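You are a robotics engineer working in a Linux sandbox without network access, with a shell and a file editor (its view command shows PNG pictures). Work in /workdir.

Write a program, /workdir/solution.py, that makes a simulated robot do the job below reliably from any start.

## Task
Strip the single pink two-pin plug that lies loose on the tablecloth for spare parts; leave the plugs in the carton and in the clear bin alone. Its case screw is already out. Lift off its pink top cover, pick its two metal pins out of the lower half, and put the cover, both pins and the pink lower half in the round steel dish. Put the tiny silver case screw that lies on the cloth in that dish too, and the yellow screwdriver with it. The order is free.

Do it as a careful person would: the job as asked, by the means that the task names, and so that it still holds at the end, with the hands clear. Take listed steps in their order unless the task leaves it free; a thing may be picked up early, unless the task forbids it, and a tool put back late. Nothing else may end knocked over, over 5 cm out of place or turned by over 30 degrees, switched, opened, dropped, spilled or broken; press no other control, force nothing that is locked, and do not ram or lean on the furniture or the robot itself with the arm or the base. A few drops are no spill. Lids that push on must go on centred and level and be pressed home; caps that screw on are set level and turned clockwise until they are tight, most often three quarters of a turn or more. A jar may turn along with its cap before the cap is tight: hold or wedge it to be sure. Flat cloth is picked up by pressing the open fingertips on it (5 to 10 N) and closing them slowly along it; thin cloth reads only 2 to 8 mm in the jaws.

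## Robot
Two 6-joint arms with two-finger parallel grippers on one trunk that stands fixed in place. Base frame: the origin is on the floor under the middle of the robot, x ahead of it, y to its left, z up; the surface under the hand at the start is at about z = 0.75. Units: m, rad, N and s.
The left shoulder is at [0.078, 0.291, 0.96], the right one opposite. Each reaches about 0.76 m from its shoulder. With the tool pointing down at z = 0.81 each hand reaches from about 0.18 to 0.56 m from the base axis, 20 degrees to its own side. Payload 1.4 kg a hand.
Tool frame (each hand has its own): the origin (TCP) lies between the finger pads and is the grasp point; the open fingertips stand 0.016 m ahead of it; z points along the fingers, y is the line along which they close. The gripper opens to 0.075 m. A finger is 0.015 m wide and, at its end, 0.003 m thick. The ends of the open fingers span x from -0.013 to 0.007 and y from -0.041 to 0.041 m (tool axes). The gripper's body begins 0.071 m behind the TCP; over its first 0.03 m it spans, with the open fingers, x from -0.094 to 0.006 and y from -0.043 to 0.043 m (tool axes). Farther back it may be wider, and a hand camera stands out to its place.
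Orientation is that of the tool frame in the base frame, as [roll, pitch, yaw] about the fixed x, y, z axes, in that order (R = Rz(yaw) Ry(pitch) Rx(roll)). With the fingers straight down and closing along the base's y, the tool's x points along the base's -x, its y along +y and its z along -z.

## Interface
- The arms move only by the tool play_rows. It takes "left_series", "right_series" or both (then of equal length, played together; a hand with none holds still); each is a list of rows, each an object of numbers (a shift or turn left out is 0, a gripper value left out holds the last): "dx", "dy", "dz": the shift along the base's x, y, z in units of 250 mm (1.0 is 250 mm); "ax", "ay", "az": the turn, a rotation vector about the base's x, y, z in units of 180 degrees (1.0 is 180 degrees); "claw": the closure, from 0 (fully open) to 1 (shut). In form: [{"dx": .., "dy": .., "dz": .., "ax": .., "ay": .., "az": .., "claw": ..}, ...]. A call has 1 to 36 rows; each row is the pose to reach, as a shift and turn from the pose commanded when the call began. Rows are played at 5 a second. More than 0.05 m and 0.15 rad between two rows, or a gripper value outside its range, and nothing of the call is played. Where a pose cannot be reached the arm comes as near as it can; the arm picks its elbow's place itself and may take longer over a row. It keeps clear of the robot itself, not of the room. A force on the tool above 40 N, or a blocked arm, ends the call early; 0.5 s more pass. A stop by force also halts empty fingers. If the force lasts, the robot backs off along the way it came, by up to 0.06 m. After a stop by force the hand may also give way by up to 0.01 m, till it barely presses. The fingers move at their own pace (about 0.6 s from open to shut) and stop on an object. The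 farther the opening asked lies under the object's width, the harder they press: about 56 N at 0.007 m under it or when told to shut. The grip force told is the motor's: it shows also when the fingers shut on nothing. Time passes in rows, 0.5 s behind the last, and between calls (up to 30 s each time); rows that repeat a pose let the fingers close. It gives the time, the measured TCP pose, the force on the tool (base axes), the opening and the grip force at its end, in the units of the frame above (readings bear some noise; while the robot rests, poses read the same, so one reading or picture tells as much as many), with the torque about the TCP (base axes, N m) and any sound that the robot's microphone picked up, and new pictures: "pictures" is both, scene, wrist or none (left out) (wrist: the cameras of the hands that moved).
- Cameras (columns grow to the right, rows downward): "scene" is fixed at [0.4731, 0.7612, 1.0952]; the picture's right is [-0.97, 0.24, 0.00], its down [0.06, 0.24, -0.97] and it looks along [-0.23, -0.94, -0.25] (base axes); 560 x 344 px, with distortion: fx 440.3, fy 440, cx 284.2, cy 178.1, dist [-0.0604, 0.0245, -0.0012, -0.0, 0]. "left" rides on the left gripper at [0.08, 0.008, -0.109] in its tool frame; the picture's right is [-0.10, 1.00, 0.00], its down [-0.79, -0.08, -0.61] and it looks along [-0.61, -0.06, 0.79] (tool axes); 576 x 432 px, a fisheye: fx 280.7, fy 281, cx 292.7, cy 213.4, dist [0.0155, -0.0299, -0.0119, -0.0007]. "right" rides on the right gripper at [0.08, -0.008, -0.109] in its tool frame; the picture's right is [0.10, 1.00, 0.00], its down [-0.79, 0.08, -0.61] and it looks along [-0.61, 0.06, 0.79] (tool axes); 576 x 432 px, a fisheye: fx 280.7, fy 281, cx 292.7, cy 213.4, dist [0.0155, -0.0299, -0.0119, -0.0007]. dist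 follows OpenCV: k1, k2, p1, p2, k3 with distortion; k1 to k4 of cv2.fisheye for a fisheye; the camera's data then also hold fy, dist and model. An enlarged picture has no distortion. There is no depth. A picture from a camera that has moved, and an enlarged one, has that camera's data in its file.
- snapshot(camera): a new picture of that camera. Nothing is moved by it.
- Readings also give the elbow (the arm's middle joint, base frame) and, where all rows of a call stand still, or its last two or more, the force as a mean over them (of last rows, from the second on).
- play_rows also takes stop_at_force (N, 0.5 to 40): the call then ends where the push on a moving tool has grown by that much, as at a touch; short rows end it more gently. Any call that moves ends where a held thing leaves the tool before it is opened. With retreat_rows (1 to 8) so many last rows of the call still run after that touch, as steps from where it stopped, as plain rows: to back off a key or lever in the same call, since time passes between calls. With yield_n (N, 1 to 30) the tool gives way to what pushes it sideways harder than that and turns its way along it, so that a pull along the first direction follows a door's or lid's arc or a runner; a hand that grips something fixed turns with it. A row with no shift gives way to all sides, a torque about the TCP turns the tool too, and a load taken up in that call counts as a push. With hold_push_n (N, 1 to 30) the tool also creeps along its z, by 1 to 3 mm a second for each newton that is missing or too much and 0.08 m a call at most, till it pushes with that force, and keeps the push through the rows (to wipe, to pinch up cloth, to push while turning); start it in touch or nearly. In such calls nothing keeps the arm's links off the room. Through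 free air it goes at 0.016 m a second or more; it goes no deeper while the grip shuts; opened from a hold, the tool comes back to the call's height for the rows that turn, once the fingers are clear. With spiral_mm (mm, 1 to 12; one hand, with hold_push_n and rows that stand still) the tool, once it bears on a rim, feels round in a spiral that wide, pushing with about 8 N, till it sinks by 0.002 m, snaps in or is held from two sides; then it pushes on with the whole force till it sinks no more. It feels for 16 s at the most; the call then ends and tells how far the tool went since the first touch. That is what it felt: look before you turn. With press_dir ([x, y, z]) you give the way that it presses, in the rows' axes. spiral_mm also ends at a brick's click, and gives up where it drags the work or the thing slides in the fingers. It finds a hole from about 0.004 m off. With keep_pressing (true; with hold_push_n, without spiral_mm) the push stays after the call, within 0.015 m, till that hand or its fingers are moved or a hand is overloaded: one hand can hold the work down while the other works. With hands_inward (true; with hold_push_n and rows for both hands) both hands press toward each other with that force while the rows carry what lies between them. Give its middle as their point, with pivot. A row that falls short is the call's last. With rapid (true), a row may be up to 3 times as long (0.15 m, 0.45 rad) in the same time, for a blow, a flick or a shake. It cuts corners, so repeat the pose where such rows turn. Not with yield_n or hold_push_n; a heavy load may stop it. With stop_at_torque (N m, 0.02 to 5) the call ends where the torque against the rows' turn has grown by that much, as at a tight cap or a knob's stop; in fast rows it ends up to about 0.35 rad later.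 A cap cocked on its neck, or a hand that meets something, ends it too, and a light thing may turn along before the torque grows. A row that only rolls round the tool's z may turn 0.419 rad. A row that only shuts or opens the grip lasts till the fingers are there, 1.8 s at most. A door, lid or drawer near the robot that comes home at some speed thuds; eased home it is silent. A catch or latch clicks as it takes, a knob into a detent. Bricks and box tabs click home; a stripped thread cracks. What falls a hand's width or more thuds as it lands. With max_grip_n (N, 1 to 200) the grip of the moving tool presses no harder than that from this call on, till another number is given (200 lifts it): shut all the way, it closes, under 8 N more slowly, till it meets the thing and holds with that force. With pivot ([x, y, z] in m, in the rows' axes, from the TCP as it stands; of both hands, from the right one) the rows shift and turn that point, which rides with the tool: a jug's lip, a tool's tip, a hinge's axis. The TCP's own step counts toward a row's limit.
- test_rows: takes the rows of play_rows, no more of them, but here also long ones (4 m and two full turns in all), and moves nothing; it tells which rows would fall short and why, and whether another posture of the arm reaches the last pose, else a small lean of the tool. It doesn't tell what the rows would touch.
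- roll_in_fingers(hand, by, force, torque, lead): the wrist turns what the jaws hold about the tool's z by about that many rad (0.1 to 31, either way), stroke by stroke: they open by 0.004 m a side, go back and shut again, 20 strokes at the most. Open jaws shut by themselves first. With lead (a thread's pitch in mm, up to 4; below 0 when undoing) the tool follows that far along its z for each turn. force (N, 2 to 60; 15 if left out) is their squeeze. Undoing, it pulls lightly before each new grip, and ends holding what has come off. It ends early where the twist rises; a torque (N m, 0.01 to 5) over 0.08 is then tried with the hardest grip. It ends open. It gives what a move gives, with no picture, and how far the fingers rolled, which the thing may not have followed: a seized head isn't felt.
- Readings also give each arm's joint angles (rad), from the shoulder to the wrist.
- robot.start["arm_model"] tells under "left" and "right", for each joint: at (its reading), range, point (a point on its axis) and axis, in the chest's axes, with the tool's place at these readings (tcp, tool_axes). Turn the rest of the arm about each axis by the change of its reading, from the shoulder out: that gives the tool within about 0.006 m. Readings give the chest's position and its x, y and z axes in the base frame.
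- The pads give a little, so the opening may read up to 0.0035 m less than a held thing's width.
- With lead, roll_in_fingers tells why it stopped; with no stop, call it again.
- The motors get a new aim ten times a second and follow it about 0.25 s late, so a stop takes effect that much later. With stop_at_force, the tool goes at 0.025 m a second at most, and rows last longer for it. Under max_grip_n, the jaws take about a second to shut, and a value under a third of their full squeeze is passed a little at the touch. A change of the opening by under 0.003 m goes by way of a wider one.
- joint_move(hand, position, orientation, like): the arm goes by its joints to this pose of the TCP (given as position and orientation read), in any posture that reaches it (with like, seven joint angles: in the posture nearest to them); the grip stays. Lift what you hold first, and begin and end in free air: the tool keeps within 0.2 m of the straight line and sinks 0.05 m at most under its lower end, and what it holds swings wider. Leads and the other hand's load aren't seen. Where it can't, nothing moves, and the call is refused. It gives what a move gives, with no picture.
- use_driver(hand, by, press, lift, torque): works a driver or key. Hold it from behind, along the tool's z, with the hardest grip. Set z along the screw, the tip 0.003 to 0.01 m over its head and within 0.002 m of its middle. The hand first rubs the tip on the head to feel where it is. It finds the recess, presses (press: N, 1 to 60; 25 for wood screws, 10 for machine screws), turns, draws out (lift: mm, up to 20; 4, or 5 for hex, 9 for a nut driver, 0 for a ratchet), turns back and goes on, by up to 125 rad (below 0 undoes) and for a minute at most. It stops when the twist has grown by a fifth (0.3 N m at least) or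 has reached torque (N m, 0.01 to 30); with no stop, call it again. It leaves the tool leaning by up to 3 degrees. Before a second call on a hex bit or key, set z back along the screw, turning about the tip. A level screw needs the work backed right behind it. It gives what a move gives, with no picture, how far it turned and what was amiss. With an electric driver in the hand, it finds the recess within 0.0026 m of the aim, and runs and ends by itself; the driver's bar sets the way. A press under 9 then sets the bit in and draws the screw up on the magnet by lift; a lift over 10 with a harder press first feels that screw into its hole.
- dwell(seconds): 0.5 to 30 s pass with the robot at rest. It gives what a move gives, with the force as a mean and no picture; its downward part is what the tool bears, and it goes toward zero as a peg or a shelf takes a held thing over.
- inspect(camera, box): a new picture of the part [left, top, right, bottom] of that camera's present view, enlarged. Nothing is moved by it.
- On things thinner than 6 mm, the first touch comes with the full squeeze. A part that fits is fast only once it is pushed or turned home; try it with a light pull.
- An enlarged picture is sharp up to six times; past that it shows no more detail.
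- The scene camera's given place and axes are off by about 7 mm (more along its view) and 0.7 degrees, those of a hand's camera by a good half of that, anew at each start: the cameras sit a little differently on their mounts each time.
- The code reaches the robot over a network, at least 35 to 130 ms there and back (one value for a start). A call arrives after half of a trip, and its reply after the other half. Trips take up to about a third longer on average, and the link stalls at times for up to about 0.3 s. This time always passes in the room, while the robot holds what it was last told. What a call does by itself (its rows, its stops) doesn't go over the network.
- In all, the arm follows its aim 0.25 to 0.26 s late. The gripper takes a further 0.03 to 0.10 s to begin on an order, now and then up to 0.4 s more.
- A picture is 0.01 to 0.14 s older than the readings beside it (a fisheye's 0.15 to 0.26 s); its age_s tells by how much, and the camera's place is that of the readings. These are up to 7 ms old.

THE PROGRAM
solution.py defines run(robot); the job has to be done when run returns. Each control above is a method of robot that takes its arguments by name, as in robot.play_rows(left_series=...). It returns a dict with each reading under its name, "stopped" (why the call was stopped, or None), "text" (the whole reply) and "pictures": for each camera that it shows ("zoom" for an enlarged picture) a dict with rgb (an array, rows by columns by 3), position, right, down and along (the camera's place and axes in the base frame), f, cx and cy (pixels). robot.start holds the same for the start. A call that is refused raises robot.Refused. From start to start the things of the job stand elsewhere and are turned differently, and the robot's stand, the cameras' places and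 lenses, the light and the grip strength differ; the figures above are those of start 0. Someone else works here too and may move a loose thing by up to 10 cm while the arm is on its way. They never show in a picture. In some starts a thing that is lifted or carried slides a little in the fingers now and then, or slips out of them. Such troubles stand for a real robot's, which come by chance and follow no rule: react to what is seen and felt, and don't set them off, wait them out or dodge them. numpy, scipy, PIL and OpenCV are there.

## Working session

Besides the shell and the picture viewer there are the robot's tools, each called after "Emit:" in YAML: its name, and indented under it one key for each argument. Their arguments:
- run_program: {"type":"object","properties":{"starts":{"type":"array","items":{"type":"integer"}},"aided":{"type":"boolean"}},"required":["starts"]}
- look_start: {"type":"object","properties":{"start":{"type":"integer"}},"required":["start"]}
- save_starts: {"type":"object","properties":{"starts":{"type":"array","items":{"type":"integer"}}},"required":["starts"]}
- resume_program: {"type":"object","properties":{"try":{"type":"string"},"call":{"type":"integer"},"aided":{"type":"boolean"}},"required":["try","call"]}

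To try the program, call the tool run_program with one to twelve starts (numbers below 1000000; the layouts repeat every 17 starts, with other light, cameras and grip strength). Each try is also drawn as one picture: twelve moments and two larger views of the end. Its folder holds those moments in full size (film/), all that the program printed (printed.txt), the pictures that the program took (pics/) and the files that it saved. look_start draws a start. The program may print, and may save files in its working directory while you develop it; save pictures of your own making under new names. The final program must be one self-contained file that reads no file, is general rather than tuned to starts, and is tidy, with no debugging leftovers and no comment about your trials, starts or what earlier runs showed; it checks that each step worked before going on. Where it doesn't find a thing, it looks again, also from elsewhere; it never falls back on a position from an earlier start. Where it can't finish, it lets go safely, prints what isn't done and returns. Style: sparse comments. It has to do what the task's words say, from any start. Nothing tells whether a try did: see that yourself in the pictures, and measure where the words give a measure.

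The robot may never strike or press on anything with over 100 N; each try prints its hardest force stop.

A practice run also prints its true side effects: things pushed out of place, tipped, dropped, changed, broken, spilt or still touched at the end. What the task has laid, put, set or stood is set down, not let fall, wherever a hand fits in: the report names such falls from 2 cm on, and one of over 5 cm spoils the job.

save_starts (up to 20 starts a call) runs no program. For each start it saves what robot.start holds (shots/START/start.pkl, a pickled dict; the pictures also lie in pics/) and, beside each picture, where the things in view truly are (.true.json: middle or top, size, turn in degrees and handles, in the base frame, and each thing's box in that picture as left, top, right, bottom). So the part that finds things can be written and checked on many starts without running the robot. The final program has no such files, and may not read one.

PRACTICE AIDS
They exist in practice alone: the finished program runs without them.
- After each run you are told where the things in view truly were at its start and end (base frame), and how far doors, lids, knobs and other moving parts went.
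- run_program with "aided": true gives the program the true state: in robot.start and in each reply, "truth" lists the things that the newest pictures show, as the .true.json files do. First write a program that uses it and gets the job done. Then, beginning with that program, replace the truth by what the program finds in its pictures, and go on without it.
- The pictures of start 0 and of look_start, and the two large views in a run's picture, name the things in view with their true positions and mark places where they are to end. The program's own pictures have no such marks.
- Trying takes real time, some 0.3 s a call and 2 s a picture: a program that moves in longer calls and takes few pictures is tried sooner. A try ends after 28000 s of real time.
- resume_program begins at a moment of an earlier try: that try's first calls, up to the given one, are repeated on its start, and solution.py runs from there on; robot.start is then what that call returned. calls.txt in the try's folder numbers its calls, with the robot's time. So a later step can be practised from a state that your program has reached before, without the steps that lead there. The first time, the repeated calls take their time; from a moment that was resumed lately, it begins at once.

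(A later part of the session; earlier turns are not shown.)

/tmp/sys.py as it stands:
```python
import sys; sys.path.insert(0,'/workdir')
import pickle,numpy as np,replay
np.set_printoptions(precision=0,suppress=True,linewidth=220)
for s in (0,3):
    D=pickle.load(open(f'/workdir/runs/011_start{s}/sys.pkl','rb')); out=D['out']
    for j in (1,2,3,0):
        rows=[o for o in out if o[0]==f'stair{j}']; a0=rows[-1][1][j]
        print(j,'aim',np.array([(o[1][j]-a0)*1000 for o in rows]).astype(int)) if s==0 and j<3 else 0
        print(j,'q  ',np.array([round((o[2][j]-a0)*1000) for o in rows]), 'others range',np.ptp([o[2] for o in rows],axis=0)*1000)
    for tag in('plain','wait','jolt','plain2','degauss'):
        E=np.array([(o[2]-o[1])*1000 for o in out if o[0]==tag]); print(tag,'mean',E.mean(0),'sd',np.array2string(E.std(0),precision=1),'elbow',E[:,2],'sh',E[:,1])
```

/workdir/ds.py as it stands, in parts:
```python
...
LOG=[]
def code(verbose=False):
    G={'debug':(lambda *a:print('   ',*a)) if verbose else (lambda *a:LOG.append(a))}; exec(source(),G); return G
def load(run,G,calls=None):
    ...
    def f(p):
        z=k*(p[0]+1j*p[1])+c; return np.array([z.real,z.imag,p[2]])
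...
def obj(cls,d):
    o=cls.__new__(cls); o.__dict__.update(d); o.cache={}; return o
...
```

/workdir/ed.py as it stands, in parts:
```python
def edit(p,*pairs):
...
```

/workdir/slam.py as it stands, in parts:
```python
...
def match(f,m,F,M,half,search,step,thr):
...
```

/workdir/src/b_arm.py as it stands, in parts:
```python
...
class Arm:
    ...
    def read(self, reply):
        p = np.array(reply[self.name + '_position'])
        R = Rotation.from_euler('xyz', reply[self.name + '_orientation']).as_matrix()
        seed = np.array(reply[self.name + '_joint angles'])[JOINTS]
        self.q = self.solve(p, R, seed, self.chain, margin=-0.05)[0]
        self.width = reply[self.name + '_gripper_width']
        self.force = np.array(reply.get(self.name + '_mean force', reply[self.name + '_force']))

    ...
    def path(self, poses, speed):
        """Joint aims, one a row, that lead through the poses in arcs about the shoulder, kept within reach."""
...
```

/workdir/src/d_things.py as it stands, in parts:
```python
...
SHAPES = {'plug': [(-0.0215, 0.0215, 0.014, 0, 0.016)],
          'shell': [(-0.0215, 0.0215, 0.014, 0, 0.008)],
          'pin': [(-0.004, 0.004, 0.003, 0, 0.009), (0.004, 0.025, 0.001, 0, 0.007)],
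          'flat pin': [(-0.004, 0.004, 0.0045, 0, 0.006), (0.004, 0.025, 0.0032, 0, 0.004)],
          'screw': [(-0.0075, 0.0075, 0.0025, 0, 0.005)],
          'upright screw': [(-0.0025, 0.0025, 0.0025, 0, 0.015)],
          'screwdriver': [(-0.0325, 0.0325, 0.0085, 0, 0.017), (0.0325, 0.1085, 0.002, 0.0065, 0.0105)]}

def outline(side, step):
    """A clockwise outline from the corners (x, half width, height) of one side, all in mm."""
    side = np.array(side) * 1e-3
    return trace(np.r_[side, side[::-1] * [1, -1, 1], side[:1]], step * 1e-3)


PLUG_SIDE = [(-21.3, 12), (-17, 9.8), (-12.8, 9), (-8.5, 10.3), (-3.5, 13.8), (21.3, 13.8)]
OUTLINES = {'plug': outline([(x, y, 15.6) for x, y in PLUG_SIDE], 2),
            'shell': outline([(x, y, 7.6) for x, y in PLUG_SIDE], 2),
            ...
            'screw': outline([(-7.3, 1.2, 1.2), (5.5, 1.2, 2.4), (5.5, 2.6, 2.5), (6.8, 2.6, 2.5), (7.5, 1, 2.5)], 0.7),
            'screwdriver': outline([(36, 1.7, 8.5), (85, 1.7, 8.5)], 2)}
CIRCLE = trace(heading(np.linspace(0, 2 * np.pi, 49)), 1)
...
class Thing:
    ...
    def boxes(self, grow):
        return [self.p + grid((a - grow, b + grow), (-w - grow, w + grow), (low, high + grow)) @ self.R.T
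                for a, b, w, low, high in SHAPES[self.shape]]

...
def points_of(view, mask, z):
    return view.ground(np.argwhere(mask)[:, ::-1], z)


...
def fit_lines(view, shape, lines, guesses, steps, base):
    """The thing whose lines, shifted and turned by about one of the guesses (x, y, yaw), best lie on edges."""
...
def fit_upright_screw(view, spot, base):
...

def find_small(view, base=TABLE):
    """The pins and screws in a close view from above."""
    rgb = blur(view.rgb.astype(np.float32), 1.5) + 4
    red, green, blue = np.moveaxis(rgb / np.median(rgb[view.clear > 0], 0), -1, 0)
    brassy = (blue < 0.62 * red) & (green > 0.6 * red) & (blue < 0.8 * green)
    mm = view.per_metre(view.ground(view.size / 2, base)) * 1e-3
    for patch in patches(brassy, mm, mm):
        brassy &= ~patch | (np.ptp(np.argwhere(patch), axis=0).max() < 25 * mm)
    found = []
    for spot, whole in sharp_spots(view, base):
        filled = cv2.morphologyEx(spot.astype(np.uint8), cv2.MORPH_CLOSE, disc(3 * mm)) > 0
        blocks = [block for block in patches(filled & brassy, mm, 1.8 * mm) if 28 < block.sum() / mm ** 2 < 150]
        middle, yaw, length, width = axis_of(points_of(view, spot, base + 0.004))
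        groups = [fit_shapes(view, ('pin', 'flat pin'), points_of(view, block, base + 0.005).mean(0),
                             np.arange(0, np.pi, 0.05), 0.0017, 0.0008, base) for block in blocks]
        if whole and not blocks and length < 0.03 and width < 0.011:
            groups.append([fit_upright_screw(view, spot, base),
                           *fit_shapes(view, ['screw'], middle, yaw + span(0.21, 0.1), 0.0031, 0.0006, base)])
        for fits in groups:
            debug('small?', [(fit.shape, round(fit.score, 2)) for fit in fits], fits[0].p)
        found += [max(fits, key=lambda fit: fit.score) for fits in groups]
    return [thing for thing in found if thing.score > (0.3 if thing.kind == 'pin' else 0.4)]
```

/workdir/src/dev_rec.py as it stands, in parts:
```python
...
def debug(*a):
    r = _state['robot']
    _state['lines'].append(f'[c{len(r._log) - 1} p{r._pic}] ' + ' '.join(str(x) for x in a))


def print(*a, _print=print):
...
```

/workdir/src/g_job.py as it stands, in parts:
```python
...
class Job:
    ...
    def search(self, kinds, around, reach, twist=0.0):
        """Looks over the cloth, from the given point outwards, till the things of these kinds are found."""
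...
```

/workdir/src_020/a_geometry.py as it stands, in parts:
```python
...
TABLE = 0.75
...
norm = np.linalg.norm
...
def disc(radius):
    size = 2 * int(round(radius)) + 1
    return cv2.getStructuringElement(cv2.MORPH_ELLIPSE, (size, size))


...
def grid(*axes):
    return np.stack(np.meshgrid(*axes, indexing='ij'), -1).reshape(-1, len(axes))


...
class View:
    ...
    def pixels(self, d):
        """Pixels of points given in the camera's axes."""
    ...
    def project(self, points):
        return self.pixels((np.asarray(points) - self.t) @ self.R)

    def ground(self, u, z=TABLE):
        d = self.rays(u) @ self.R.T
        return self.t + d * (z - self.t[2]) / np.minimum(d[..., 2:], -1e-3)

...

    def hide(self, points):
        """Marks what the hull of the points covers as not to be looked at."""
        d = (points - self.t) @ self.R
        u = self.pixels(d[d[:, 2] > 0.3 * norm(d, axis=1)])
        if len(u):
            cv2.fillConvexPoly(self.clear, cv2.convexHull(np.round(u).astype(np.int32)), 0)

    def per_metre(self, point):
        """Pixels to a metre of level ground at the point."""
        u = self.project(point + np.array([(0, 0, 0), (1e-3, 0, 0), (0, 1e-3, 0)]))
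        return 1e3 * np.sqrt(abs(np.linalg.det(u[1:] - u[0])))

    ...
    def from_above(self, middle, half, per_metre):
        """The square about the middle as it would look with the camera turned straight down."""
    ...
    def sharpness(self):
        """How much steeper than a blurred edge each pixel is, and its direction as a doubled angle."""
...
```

```bash
cd /workdir && cat ds.py pv.py ed.py rp.py && ls runs | tail -30 && grep -n "lies there" runs/021_start5117/debug.txt
```

```text
"""Offline data set: views of a recorded run with their truth."""
import pickle, glob, os, cv2, numpy as np
from replay import source, tile, save
from pv import files_by_call
np.set_printoptions(precision=3,suppress=True,linewidth=200,legacy='1.25')
LOG=[]
def code(verbose=False):
    G={'debug':(lambda *a:print('   ',*a)) if verbose else (lambda *a:LOG.append(a))}; exec(source(),G); return G
def load(run,G,calls=None):
    run=run if os.path.isdir(run) else glob.glob(f'runs/*{run}')[-1]
    d=pickle.load(open(run+'/log.pkl','rb')); F=files_by_call(run); views=[]
    for k,x in enumerate(d['views']):
        v=G['View'].__new__(G['View']); v.__dict__.update(x); v.cache={}
        c=v.call
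        if v.dist is not None and not any(f.endswith(f'_{v.arm}.png') for f in F.get(c,[])): 
            c=0 if k<2 else max(i for i in F if i<=c and any(f.endswith(f'_{v.arm}.png') for f in F[i]))
        if calls is not None and c not in calls: continue
        cam=v.arm if v.dist is not None else 'zoom'
        v.file=[f for f in F[c] if f.endswith(f'_{cam}.png')][0]
        v.rgb=cv2.imread(v.file)[:,:,::-1].copy(); v.clear=cv2.imdecode(v.clear,0); v.call=c; v.k=k
        v.truth=d['log'][c][2].get('truth') or []; v.args=d['log'][c][1]
        views.append(v)
    return d,views
RUNS=sorted(glob.glob('runs/015_*')+glob.glob('runs/016_*'),key=lambda r:int(r.split('start')[1]))
SCREWS={}
def truths(d):
    T={}
    for _,_,r in d['log']:
        for t in r.get('truth') or []:
            if 'centre' in t: T[t['name'],tuple(np.round(t['centre'],2))]=t
    return list(T.values())
def similarity(a,b):
    a=np.array(a)[:,0]+1j*np.array(a)[:,1]; b=np.array(b)[:,0]+1j*np.array(b)[:,1]
    k,c=np.linalg.lstsq(np.c_[a,np.ones(len(a))],b,rcond=None)[0]
    def f(p):
        z=k*(p[0]+1j*p[1])+c; return np.array([z.real,z.imag,p[2]])
    return f,np.abs(k*a+c-b),k,c
def mapped(run,d):
    k,c=pickle.load(open('/workdir/sim.pkl','rb'))[run]; out=[]
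    for t in truths(d):
        z=k*(t['centre'][0]+1j*t['centre'][1])+c
        out.append(dict(t,p=np.array([z.real,z.imag,t['centre'][2]])))
    return out
def angle(v,p): return np.degrees(np.arctan2(np.linalg.norm((p-v.t)[:2]),v.t[2]-p[2]))
def crop(v,p,half_m,size=150):
    u=v.project(p); s=size/2/(half_m*v.per_metre(p))
    M=np.array([[s,0,size/2-s*u[0]],[0,s,size/2-s*u[1]]]); return cv2.warpAffine(v.rgb,M,(size,size),flags=cv2.INTER_CUBIC)
def truth_at(run,d,call):
    """Job things' latest known true places at this call, in the map frame."""
    k,c=pickle.load(open('/workdir/sim.pkl','rb'))[run]; now={}
    order=list(range(call,-1,-1))+list(range(call+1,len(d['log'])))
    out=[]
    for i in order:
        for t in d['log'][i][2].get('truth') or []:
            n=t['name']
            if n in('plug cover','plug pin','case screw','yellow screwdriver','steel parts dish'):
                same=[o for o in out if o['name']==n]
                if len(same)<(2 if n=='plug pin' else 1) and all(np.linalg.norm(np.subtract(o['centre'],t['centre']))>0.01 for o in same):
                    z=k*(t['centre'][0]+1j*t['centre'][1])+c
                    out.append(dict(t,p=np.array([z.real,z.imag,t['centre'][2]]),yaw=np.radians(t['yaw'])+np.angle(k)))
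        if len(out)==6: break
    return out
def true_things(G,T):
    Th,h=G['Thing'],G['heading']; out=[]
    for t in T:
        y=np.float64(t['yaw'])
        if t['name']=='plug cover': out.append(Th('plug',t['p'],y+np.pi/2))
        if t['name']=='yellow screwdriver': out.append(Th('screwdriver',t['p']-0.038*h(y),y))
        if t['name']=='plug pin': out.append(Th('pin',t['p']-0.0105*h(y+np.pi/2),y+np.pi/2))
        if t['name']=='case screw': out.append(Th('upright screw',t['p'],0.0))
    return out
def hide_big(G,v,T,things):
    v.hide(G['dish_points'](np.r_[[t for t in T if 'dish' in t['name']][0]['p'][:2],0.75]))
    for t in things:
        if t.kind in('shell','screwdriver'):
            for b in t.boxes(0.003): v.hide(b)
def obj(cls,d):
    o=cls.__new__(cls); o.__dict__.update(d); o.cache={}; return o
def small_set(G):
    return [(r,t,m,obj(G['View'],v),[obj(G['Thing'],x) for x in th]) for r,t,m,v,th in pickle.load(open('/tmp/small.pkl','rb'))]
#!/usr/bin/env python3
"""pv.py RUN COLS CELL call call-call ... : montage of the pictures taken at these calls -> /tmp/pv.png"""
import sys, pickle, glob, os, cv2, numpy as np
def files_by_call(run):
    log=pickle.load(open(run+'/log.pkl','rb')); log=log['log'] if isinstance(log,dict) else log
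    files=sorted(os.path.basename(f) for f in glob.glob(run+'/pics/*.png'))
    nums=sorted({f[:-4].split('_')[0] for f in files},key=int); k=0; out={}
    need=sum(1 for l in log if l[2]['pictures'])
    k=len(nums)-need
    for c,(name,args,r) in enumerate(log):
        if r['pictures']:
            out[c]=[f'{run}/pics/{nums[k]}_{cam}.png' for cam in r['pictures']]; k+=1
    return out
if __name__=='__main__':
    run,cols,cell=sys.argv[1],int(sys.argv[2]),int(sys.argv[3])
    if not os.path.isdir(run): run='runs/'+run
    F=files_by_call(run); sel=[]
    for a in sys.argv[4:]:
        lo,hi=(map(int,a.split('-')) if '-' in a else (int(a),int(a)))
        sel+=[(c,f) for c in range(lo,hi+1) for f in F.get(c,[])]
    ims=[]
    for c,f in sel:
        im=cv2.imread(f); s=cell/max(im.shape[:2]); im=cv2.resize(im,None,fx=s,fy=s,interpolation=cv2.INTER_AREA if s<1 else cv2.INTER_CUBIC)
        cv2.putText(im,f'c{c}',(3,14),0,0.5,(0,255,0),1); ims.append(im)
    rows=[ims[i:i+cols] for i in range(0,len(ims),cols)]
    M=np.zeros((sum(max(i.shape[0] for i in r) for r in rows),cols*cell,3),np.uint8); y=0
    for r in rows:
        for j,i in enumerate(r): M[y:y+i.shape[0],j*cell:j*cell+i.shape[1]]=i
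        y+=max(i.shape[0] for i in r)
    cv2.imwrite('/tmp/pv.png',M); print([c for c,_ in sel])
def edit(p,*pairs):
    p='/workdir/src/'+p; s=open(p).read()
    for a,b in pairs:
        if isinstance(a,tuple):
            i=s.index(a[0]); j=s.index(a[1],i) if a[1] else len(s); s=s[:i]+b+s[j:]
        else:
            assert s.count(a)==1,(p,s.count(a),a); s=s.replace(a,b)
    open(p,'w').write(s)
#!/usr/bin/env python3
"""rp.py RUN [prof]: feeds a recorded run's replies to the current solution.py (cpu and memory check)"""
import sys,os,pickle,glob,cv2,numpy as np,resource,time
from pv import files_by_call
run=sys.argv[1]; run=os.path.abspath(run if os.path.isdir(run) else glob.glob(f'runs/*{run}')[-1])
log=pickle.load(open(run+'/log.pkl','rb'))['log']; F=files_by_call(run)
class Done(BaseException): pass
class R:
    class Refused(Exception): pass
    def __init__(s): s.k=0; s.start=s.reply(0); s.peak=0
    def reply(s,k):
        r=dict(log[k][2]); r['pictures']={c:dict(p,rgb=cv2.imread(f)[:,:,::-1].copy()) for (c,p),f in zip(r['pictures'].items(),F.get(k,[]))}
        return r
    def __getattr__(s,name):
        def call(**a):
            s.k+=1
            m=resource.getrusage(0).ru_maxrss//1024
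            if m>s.peak+15: print('call',s.k,'peak MB',m); s.peak=m
            if s.k>=len(log) or log[s.k][0]!=name: print('diverged at',s.k,name,len(log)); raise Done
            return s.reply(s.k)
        return call
G={'__name__':'solution'}; exec(compile(open('solution.py').read(),'/workdir/solution.py','exec'),G)
os.makedirs('/tmp/rp',exist_ok=True); os.chdir('/tmp/rp')
def go():
    try: G['run'](R())
    except Done: pass
if len(sys.argv)>2:
    import cProfile,pstats
    cProfile.run('go()','/tmp/rp/prof'); pstats.Stats('/tmp/rp/prof').sort_stats('cumtime').print_stats('solution.py',32)
else: go()
print('cpu',time.process_time())
019_start130
019_start131
019_start132
019_start133
019_start134
019_start135
019_start139
019_start141
019_start142
019_start143
020_start129
020_start131
020_start132
020_start133
020_start134
020_start135
020_start139
021_start123458
021_start20418
021_start314166
021_start499994
021_start5117
021_start77641
021_start986008
022_start1709
022_start2407
022_start3411
022_start4500
022_start5606
022_start6712
48:[c93 p43] lies there 34
69:[c134 p49] lies there 59
90:[c169 p55] lies there 102
113:[c204 p62] lies there 119
134:[c240 p68] lies there 256
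155:[c272 p74] lies there 107
```

```bash
cd /workdir && python3 pv.py 021_start5117 4 380 92-93 133-134 168-169 203-204 239-240 271-272; cat runs/022_start1709/printed.txt | head -20; cat runs/022_start5606/printed.txt | head
```

```text
[92, 93, 133, 134, 168, 169, 203, 204, 239, 240, 271, 272]
[c69] injected slip
[c81] the screw is not where it was
[c190] injected slip
[c455] Not in the dish: the case screw
[c65] injected slip
[c779] Not in the dish: the case screw
```

View /tmp/pv.png

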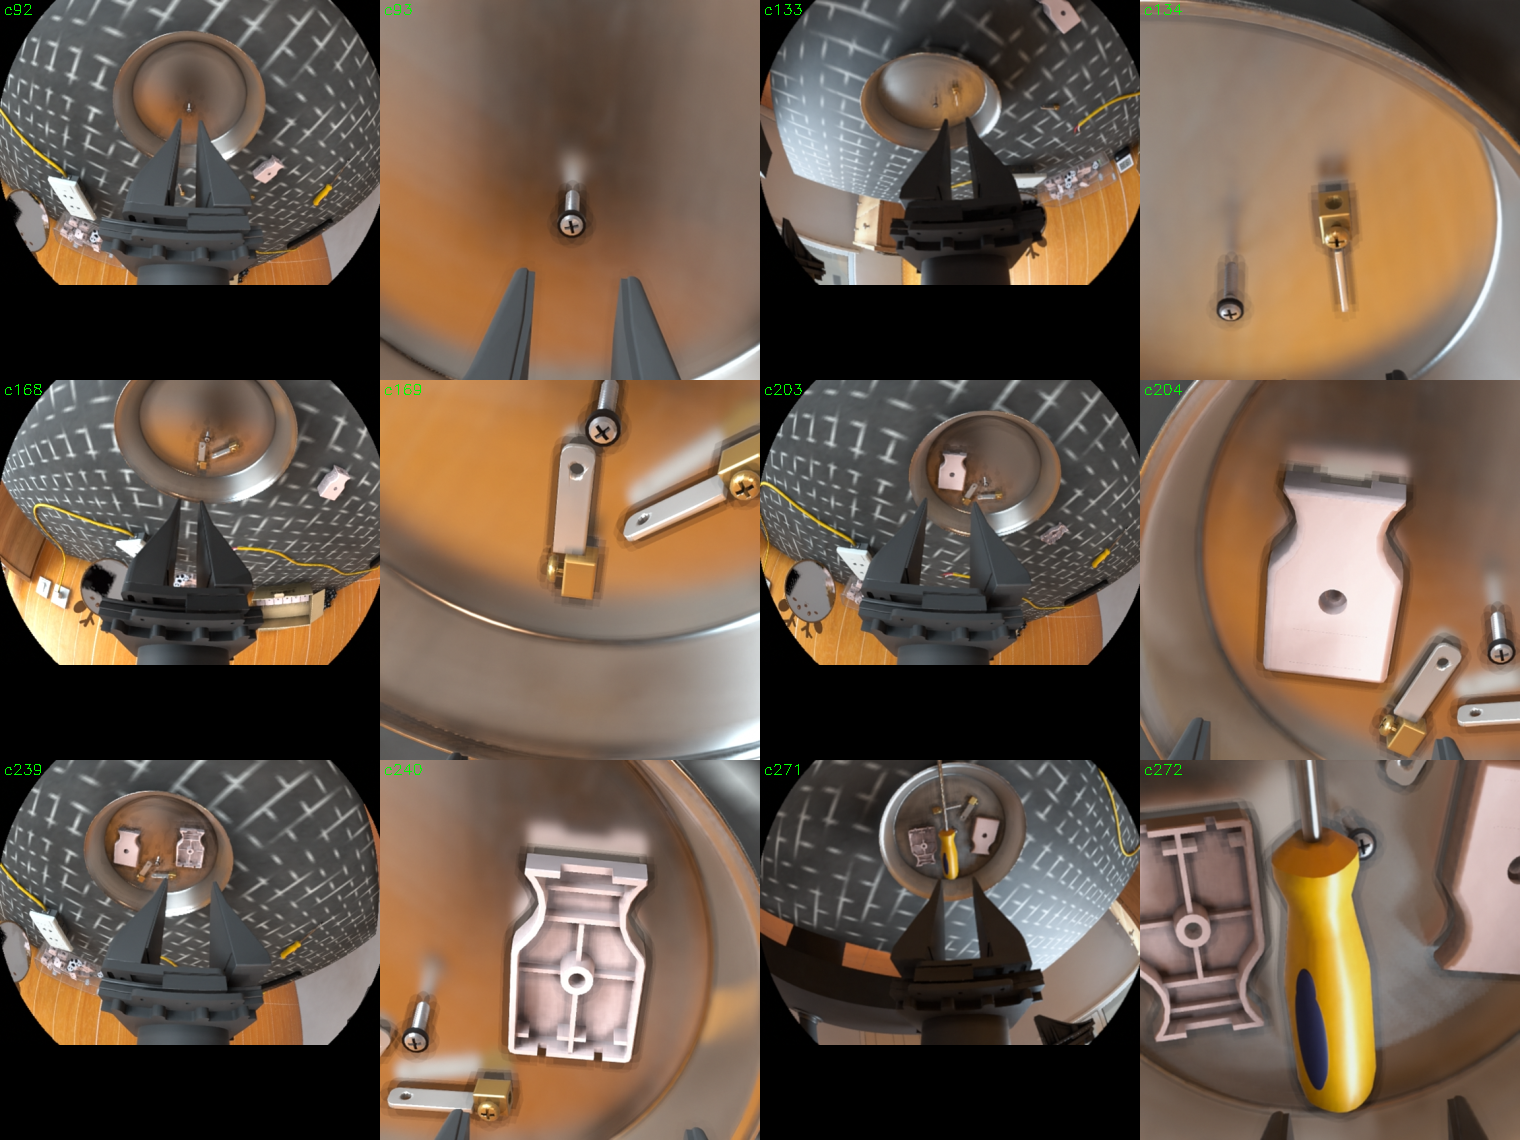

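```bash
cd /workdir
grep -h "shell?" runs/02[012]*/debug.txt | awk '{printf "%.2f\n",$4/$5}' | sort -n | tr '\n' ' '; echo
cat > /tmp/h.py <<'E'
import sys; sys.path.insert(0,'/workdir')
from ds import *
G=code()
import re
ims=[]
for run in ['021_start5117','021_start20418','021_start77641']:
    L=open(f'runs/{run}/debug.txt').read().split('\n')
    for l in L:
        if 'noted screwdriver' in l:
            c=int(re.match(r'\[c(\d+)',l).group(1)); m=re.search(r'screwdriver \[(.*?)\] (-?\d+)',l); p=np.array(list(map(float,m.group(1).split()))); yaw=np.radians(float(m.group(2)))
            last=(c,p,yaw)
    c,p,yaw=last
    d,V=load(run,G,calls=range(c-3,c+1))
    v=[v for v in V if v.dist is not None][-1]
    P=p+G['grid'](np.arange(-0.045,0.045,0.0001),np.arange(-0.015,0.015,0.0001),[0.0085])@G['turn'](yaw*G['UP']).T
    im=G['sample'](v.rgb,v.project(P),cv2.INTER_CUBIC).reshape(900,300,3).transpose(1,0,2).copy()
    side=[(-32.5,3),(-30,6.5),(-22,8.3),(0,8.3),(12,7),(19,5.8),(24,7),(28,7),(32.5,3)]
    for s in(1,-1):
        cv2.polylines(im,[np.int32([(450+10*x,150+10*s*y) for x,y in side])],False,(0,255,0),1)
    ims.append(im)
cv2.imwrite('/tmp/pv.png',np.vstack(ims)[:,:,::-1])
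E
python3 /tmp/h.py
```

```text
0.52 0.55 0.57 0.60 0.61 0.61 0.61 0.62 0.62 0.62 0.62 0.63 0.63 0.64 0.64 0.65 0.65 0.65 0.65 0.66 0.66 0.66 0.67 0.67 0.68 0.68 0.68 0.69 0.69 0.71 0.73 0.78 0.97 1.02 1.03 1.06 1.09 1.09 1.09 1.09 1.10 1.10 1.11 1.11 1.11 1.11 1.12 1.13 1.14 1.15 1.16 1.17 1.17 1.17 1.21 1.21 1.22 1.23 1.29 1.29 1.30 1.32 1.35 1.36 1.36 1.37 1.37 1.39 1.42 1.44 1.45 1.53 
```

View /tmp/pv.png

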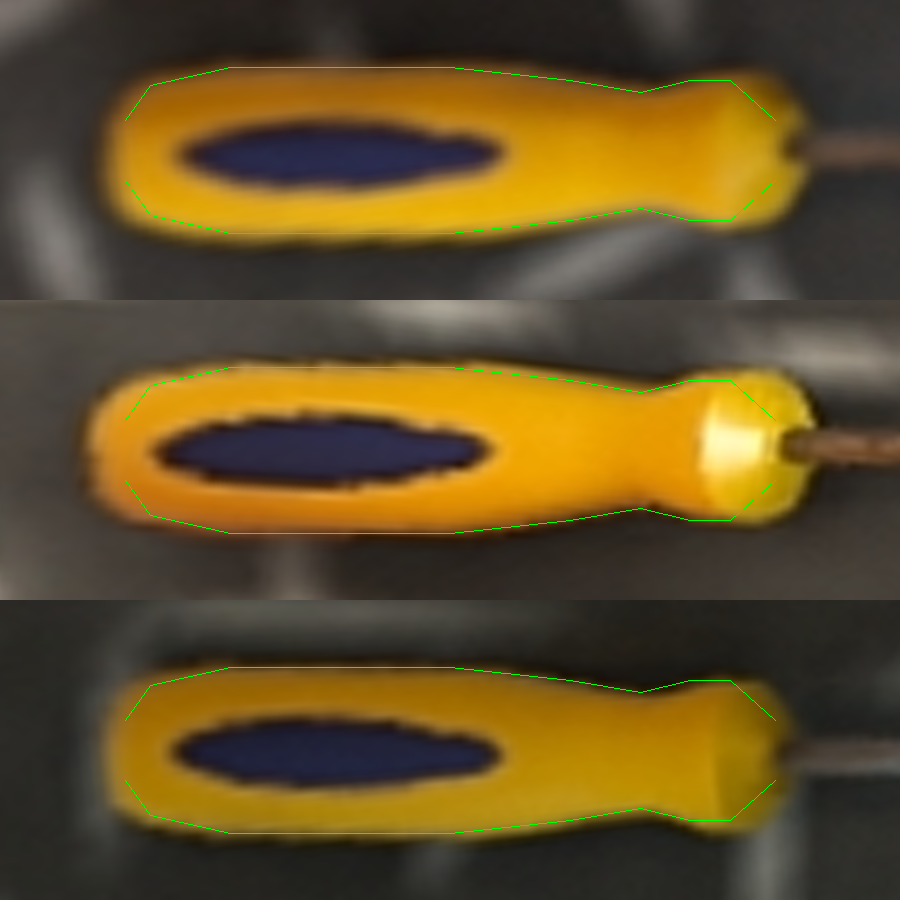

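```bash
cd /workdir && rm -rf src_022 && cp -r src src_022 && cat > /tmp/e.py <<'E'
import sys; sys.path.insert(0,'/workdir')
from ed import edit
edit('a_geometry.py',
(('    def hide(self, points):','    def per_metre'),
'''    def covered(self, points):
        """The part of the picture that the hull of the points covers."""
        d = (points - self.t) @ self.R
        u = np.round(self.pixels(d[d[:, 2] > 0.3 * norm(d, axis=1)])).astype(np.int32)
        return cv2.fillConvexPoly(0 * self.clear, cv2.convexHull(u), 1) if len(u) else 0 * self.clear

    def hide(self, points):
        self.clear &= 1 - self.covered(points)

'''))
edit('d_things.py',
("""(0.0325, 0.1085, 0.002, 0.0065, 0.0105)]}""",
"""(0.0325, 0.1085, 0.002, 0.0065, 0.0105)],
          'leaning screwdriver': [(-0.0325, 0.0325, 0.0085, 0.001, 0.029), (0.0325, 0.1085, 0.002, 0.022, 0.045)]}"""),
("""OUTLINES = {'plug'""","""HANDLE_SIDE = [(-34, 3), (-32, 6.8), (-24, 8.5), (0, 8.5), (12, 7.4), (19, 6.2), (25, 7.4), (31, 7.4), (34, 3)]
OUTLINES = {'plug'"""),
("""(85, 1.7, 8.5)], 2)}""","""(85, 1.7, 8.5)], 2),
            'leaning screwdriver': outline([(x, y, 16 + 0.22 * x) for x, y in HANDLE_SIDE], 2)}"""),
("""def find_small(view, base=TABLE):""",
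'''def find_by_outline(view, shapes, base):
    """The best fit of one of the shapes where a close view from above is rich in sharp edges, or None."""
    per_metre = view.per_metre(view.ground(view.size / 2, base))
    sharp = np.float32(view.sharpness()[0] * cv2.erode(view.clear, disc(2)) > 0.2)
    fits = []
    for shape in shapes if sharp.sum() > 4e-6 * per_metre ** 2 else ():
        _, size, _, _, height = SHAPES[shape][0]
        rich = cv2.filter2D(sharp, -1, np.float32(disc((size + 0.003) * per_metre)))
        spot, step = rich > 0.5 * rich.max(), 0.002 if size > 0.01 else 0.0008
        if shape == 'upright screw':
            fits.append(fit_upright_screw(view, spot, base))
        else:
            places = np.unique(np.round(points_of(view, spot, base + 0.6 * height)[:, :2] / step), axis=0) * step
            k, yaw = grid(range(len(places)), np.arange(0, 2 * np.pi, 0.07)).T
            fits.append(fit_lines(view, shape, OUTLINES[shape], np.c_[places[k.astype(int)], yaw], [step, step, 0.07], base))
    debug('outline', [(fit.shape, round(fit.score, 2), fit.p) for fit in fits])
    return max((fit for fit in fits if fit.score > 0.35), key=lambda fit: fit.score, default=None)


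def find_small(view, base=TABLE):'''))
E
python3 /tmp/e.py && cat > e12.py <<'E'
"""in-dish outline search on check_stored zooms"""
import sys,re,time
from ds import *
G=code()
FALLEN={'screw':['upright screw','screw'],'pin':['pin','flat pin'],'shell':['shell'],'screwdriver':['leaning screwdriver']}
ims=[]
for run in sorted(glob.glob(sys.argv[1])):
    calls=[int(re.match(r'\[c(\d+)',l).group(1)) for l in open(run+'/debug.txt') if 'lies there' in l]
    d,V=load(run,G,calls=calls); things=[obj(G['Thing'],t) for t in d['things']]; dish=d['dish']
    if len(V)!=len(things): continue
    out=[]
    for k,(v,t) in enumerate(zip(V,things)):
        v=v.from_above(t.p+0.004*G['UP'],0.04,np.clip(v.per_metre(t.p),2500,6000))
        C=G['CIRCLE'][:,0]
        v.clear&=v.covered(dish+C*0.061+0.014*G['UP'])&v.covered(dish+C*0.068+0.042*G['UP'])
        for o in things[:k]:
            for b in o.boxes(0.003): v.hide(b)
        row=[]
        for kind,shapes in FALLEN.items():
            LOG.clear(); t0=time.time(); f=G['find_by_outline'](v,shapes,G['FLOOR']); best=max([x[1] for x in LOG[-1][1]],default=0)
            if kind==t.kind: own=f"{t.kind[:6]} {best:.2f}"+(f" {np.linalg.norm(f.p-t.p)*1000:.0f}mm {np.degrees(G['wrap'](f.yaw-t.yaw)) if f.shape!='upright screw' else 0:.0f}d {f.shape[:4]}" if f else ' MISS')+f" {time.time()-t0:.0f}s"
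            else: row.append(f'{best:.2f}')
        out.append(own+' ('+' '.join(row)+')')
    print(run[5:],*out,sep='\n   ')
E
python3 e12.py 'runs/021_start[1235]*'
```

```text
021_start123458
   screw 0.69 2mm 0d upri 2s (0.11 0.06 0.05)
   pin 0.63 2mm -0d pin 5s (0.35 0.13 0.12)
   pin 0.40 3mm 5d pin 6s (0.33 0.12 0.13)
   shell 0.51 1mm -1d shel 4s (0.33 0.43 0.17)
   shell 0.50 2mm -1d shel 4s (0.43 0.46 0.12)
   screwd 0.26 MISS 4s (0.33 0.28 0.12)
021_start20418
   screw 0.68 2mm 0d upri 2s (0.18 0.08 0.06)
   pin 0.66 1mm 0d pin 5s (0.36 0.14 0.12)
   pin 0.61 1mm -0d pin 6s (0.35 0.14 0.13)
   shell 0.51 2mm 1d shel 4s (0.34 0.32 0.17)
   shell 0.51 1mm -0d shel 4s (0.38 0.42 0.13)
   screwd 0.30 MISS 5s (0.28 0.30 0.13)
021_start314166
   screw 0.62 4mm 0d upri 1s (0.18 0.08 0.07)
   pin 0.59 1mm -1d pin 3s (0.32 0.11 0.12)
   pin 0.62 1mm -1d pin 4s (0.27 0.10 0.11)
   shell 0.56 2mm -0d shel 4s (0.40 0.27 0.17)
   shell 0.45 1mm -0d shel 3s (0.36 0.45 0.14)
   screwd 0.12 MISS 2s (0.29 0.23 0.13)
021_start5117
   screw 0.64 0mm 0d upri 2s (0.14 0.07 0.06)
   pin 0.48 4mm 0d pin 5s (0.36 0.11 0.13)
   pin 0.38 3mm 1d flat 5s (0.30 0.08 0.15)
   shell 0.52 0mm -0d shel 5s (0.28 0.29 0.17)
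   shell 0.55 0mm 0d shel 4s (0.36 0.42 0.16)
   screwd 0.35 MISS 6s (0.34 0.35 0.12)
```

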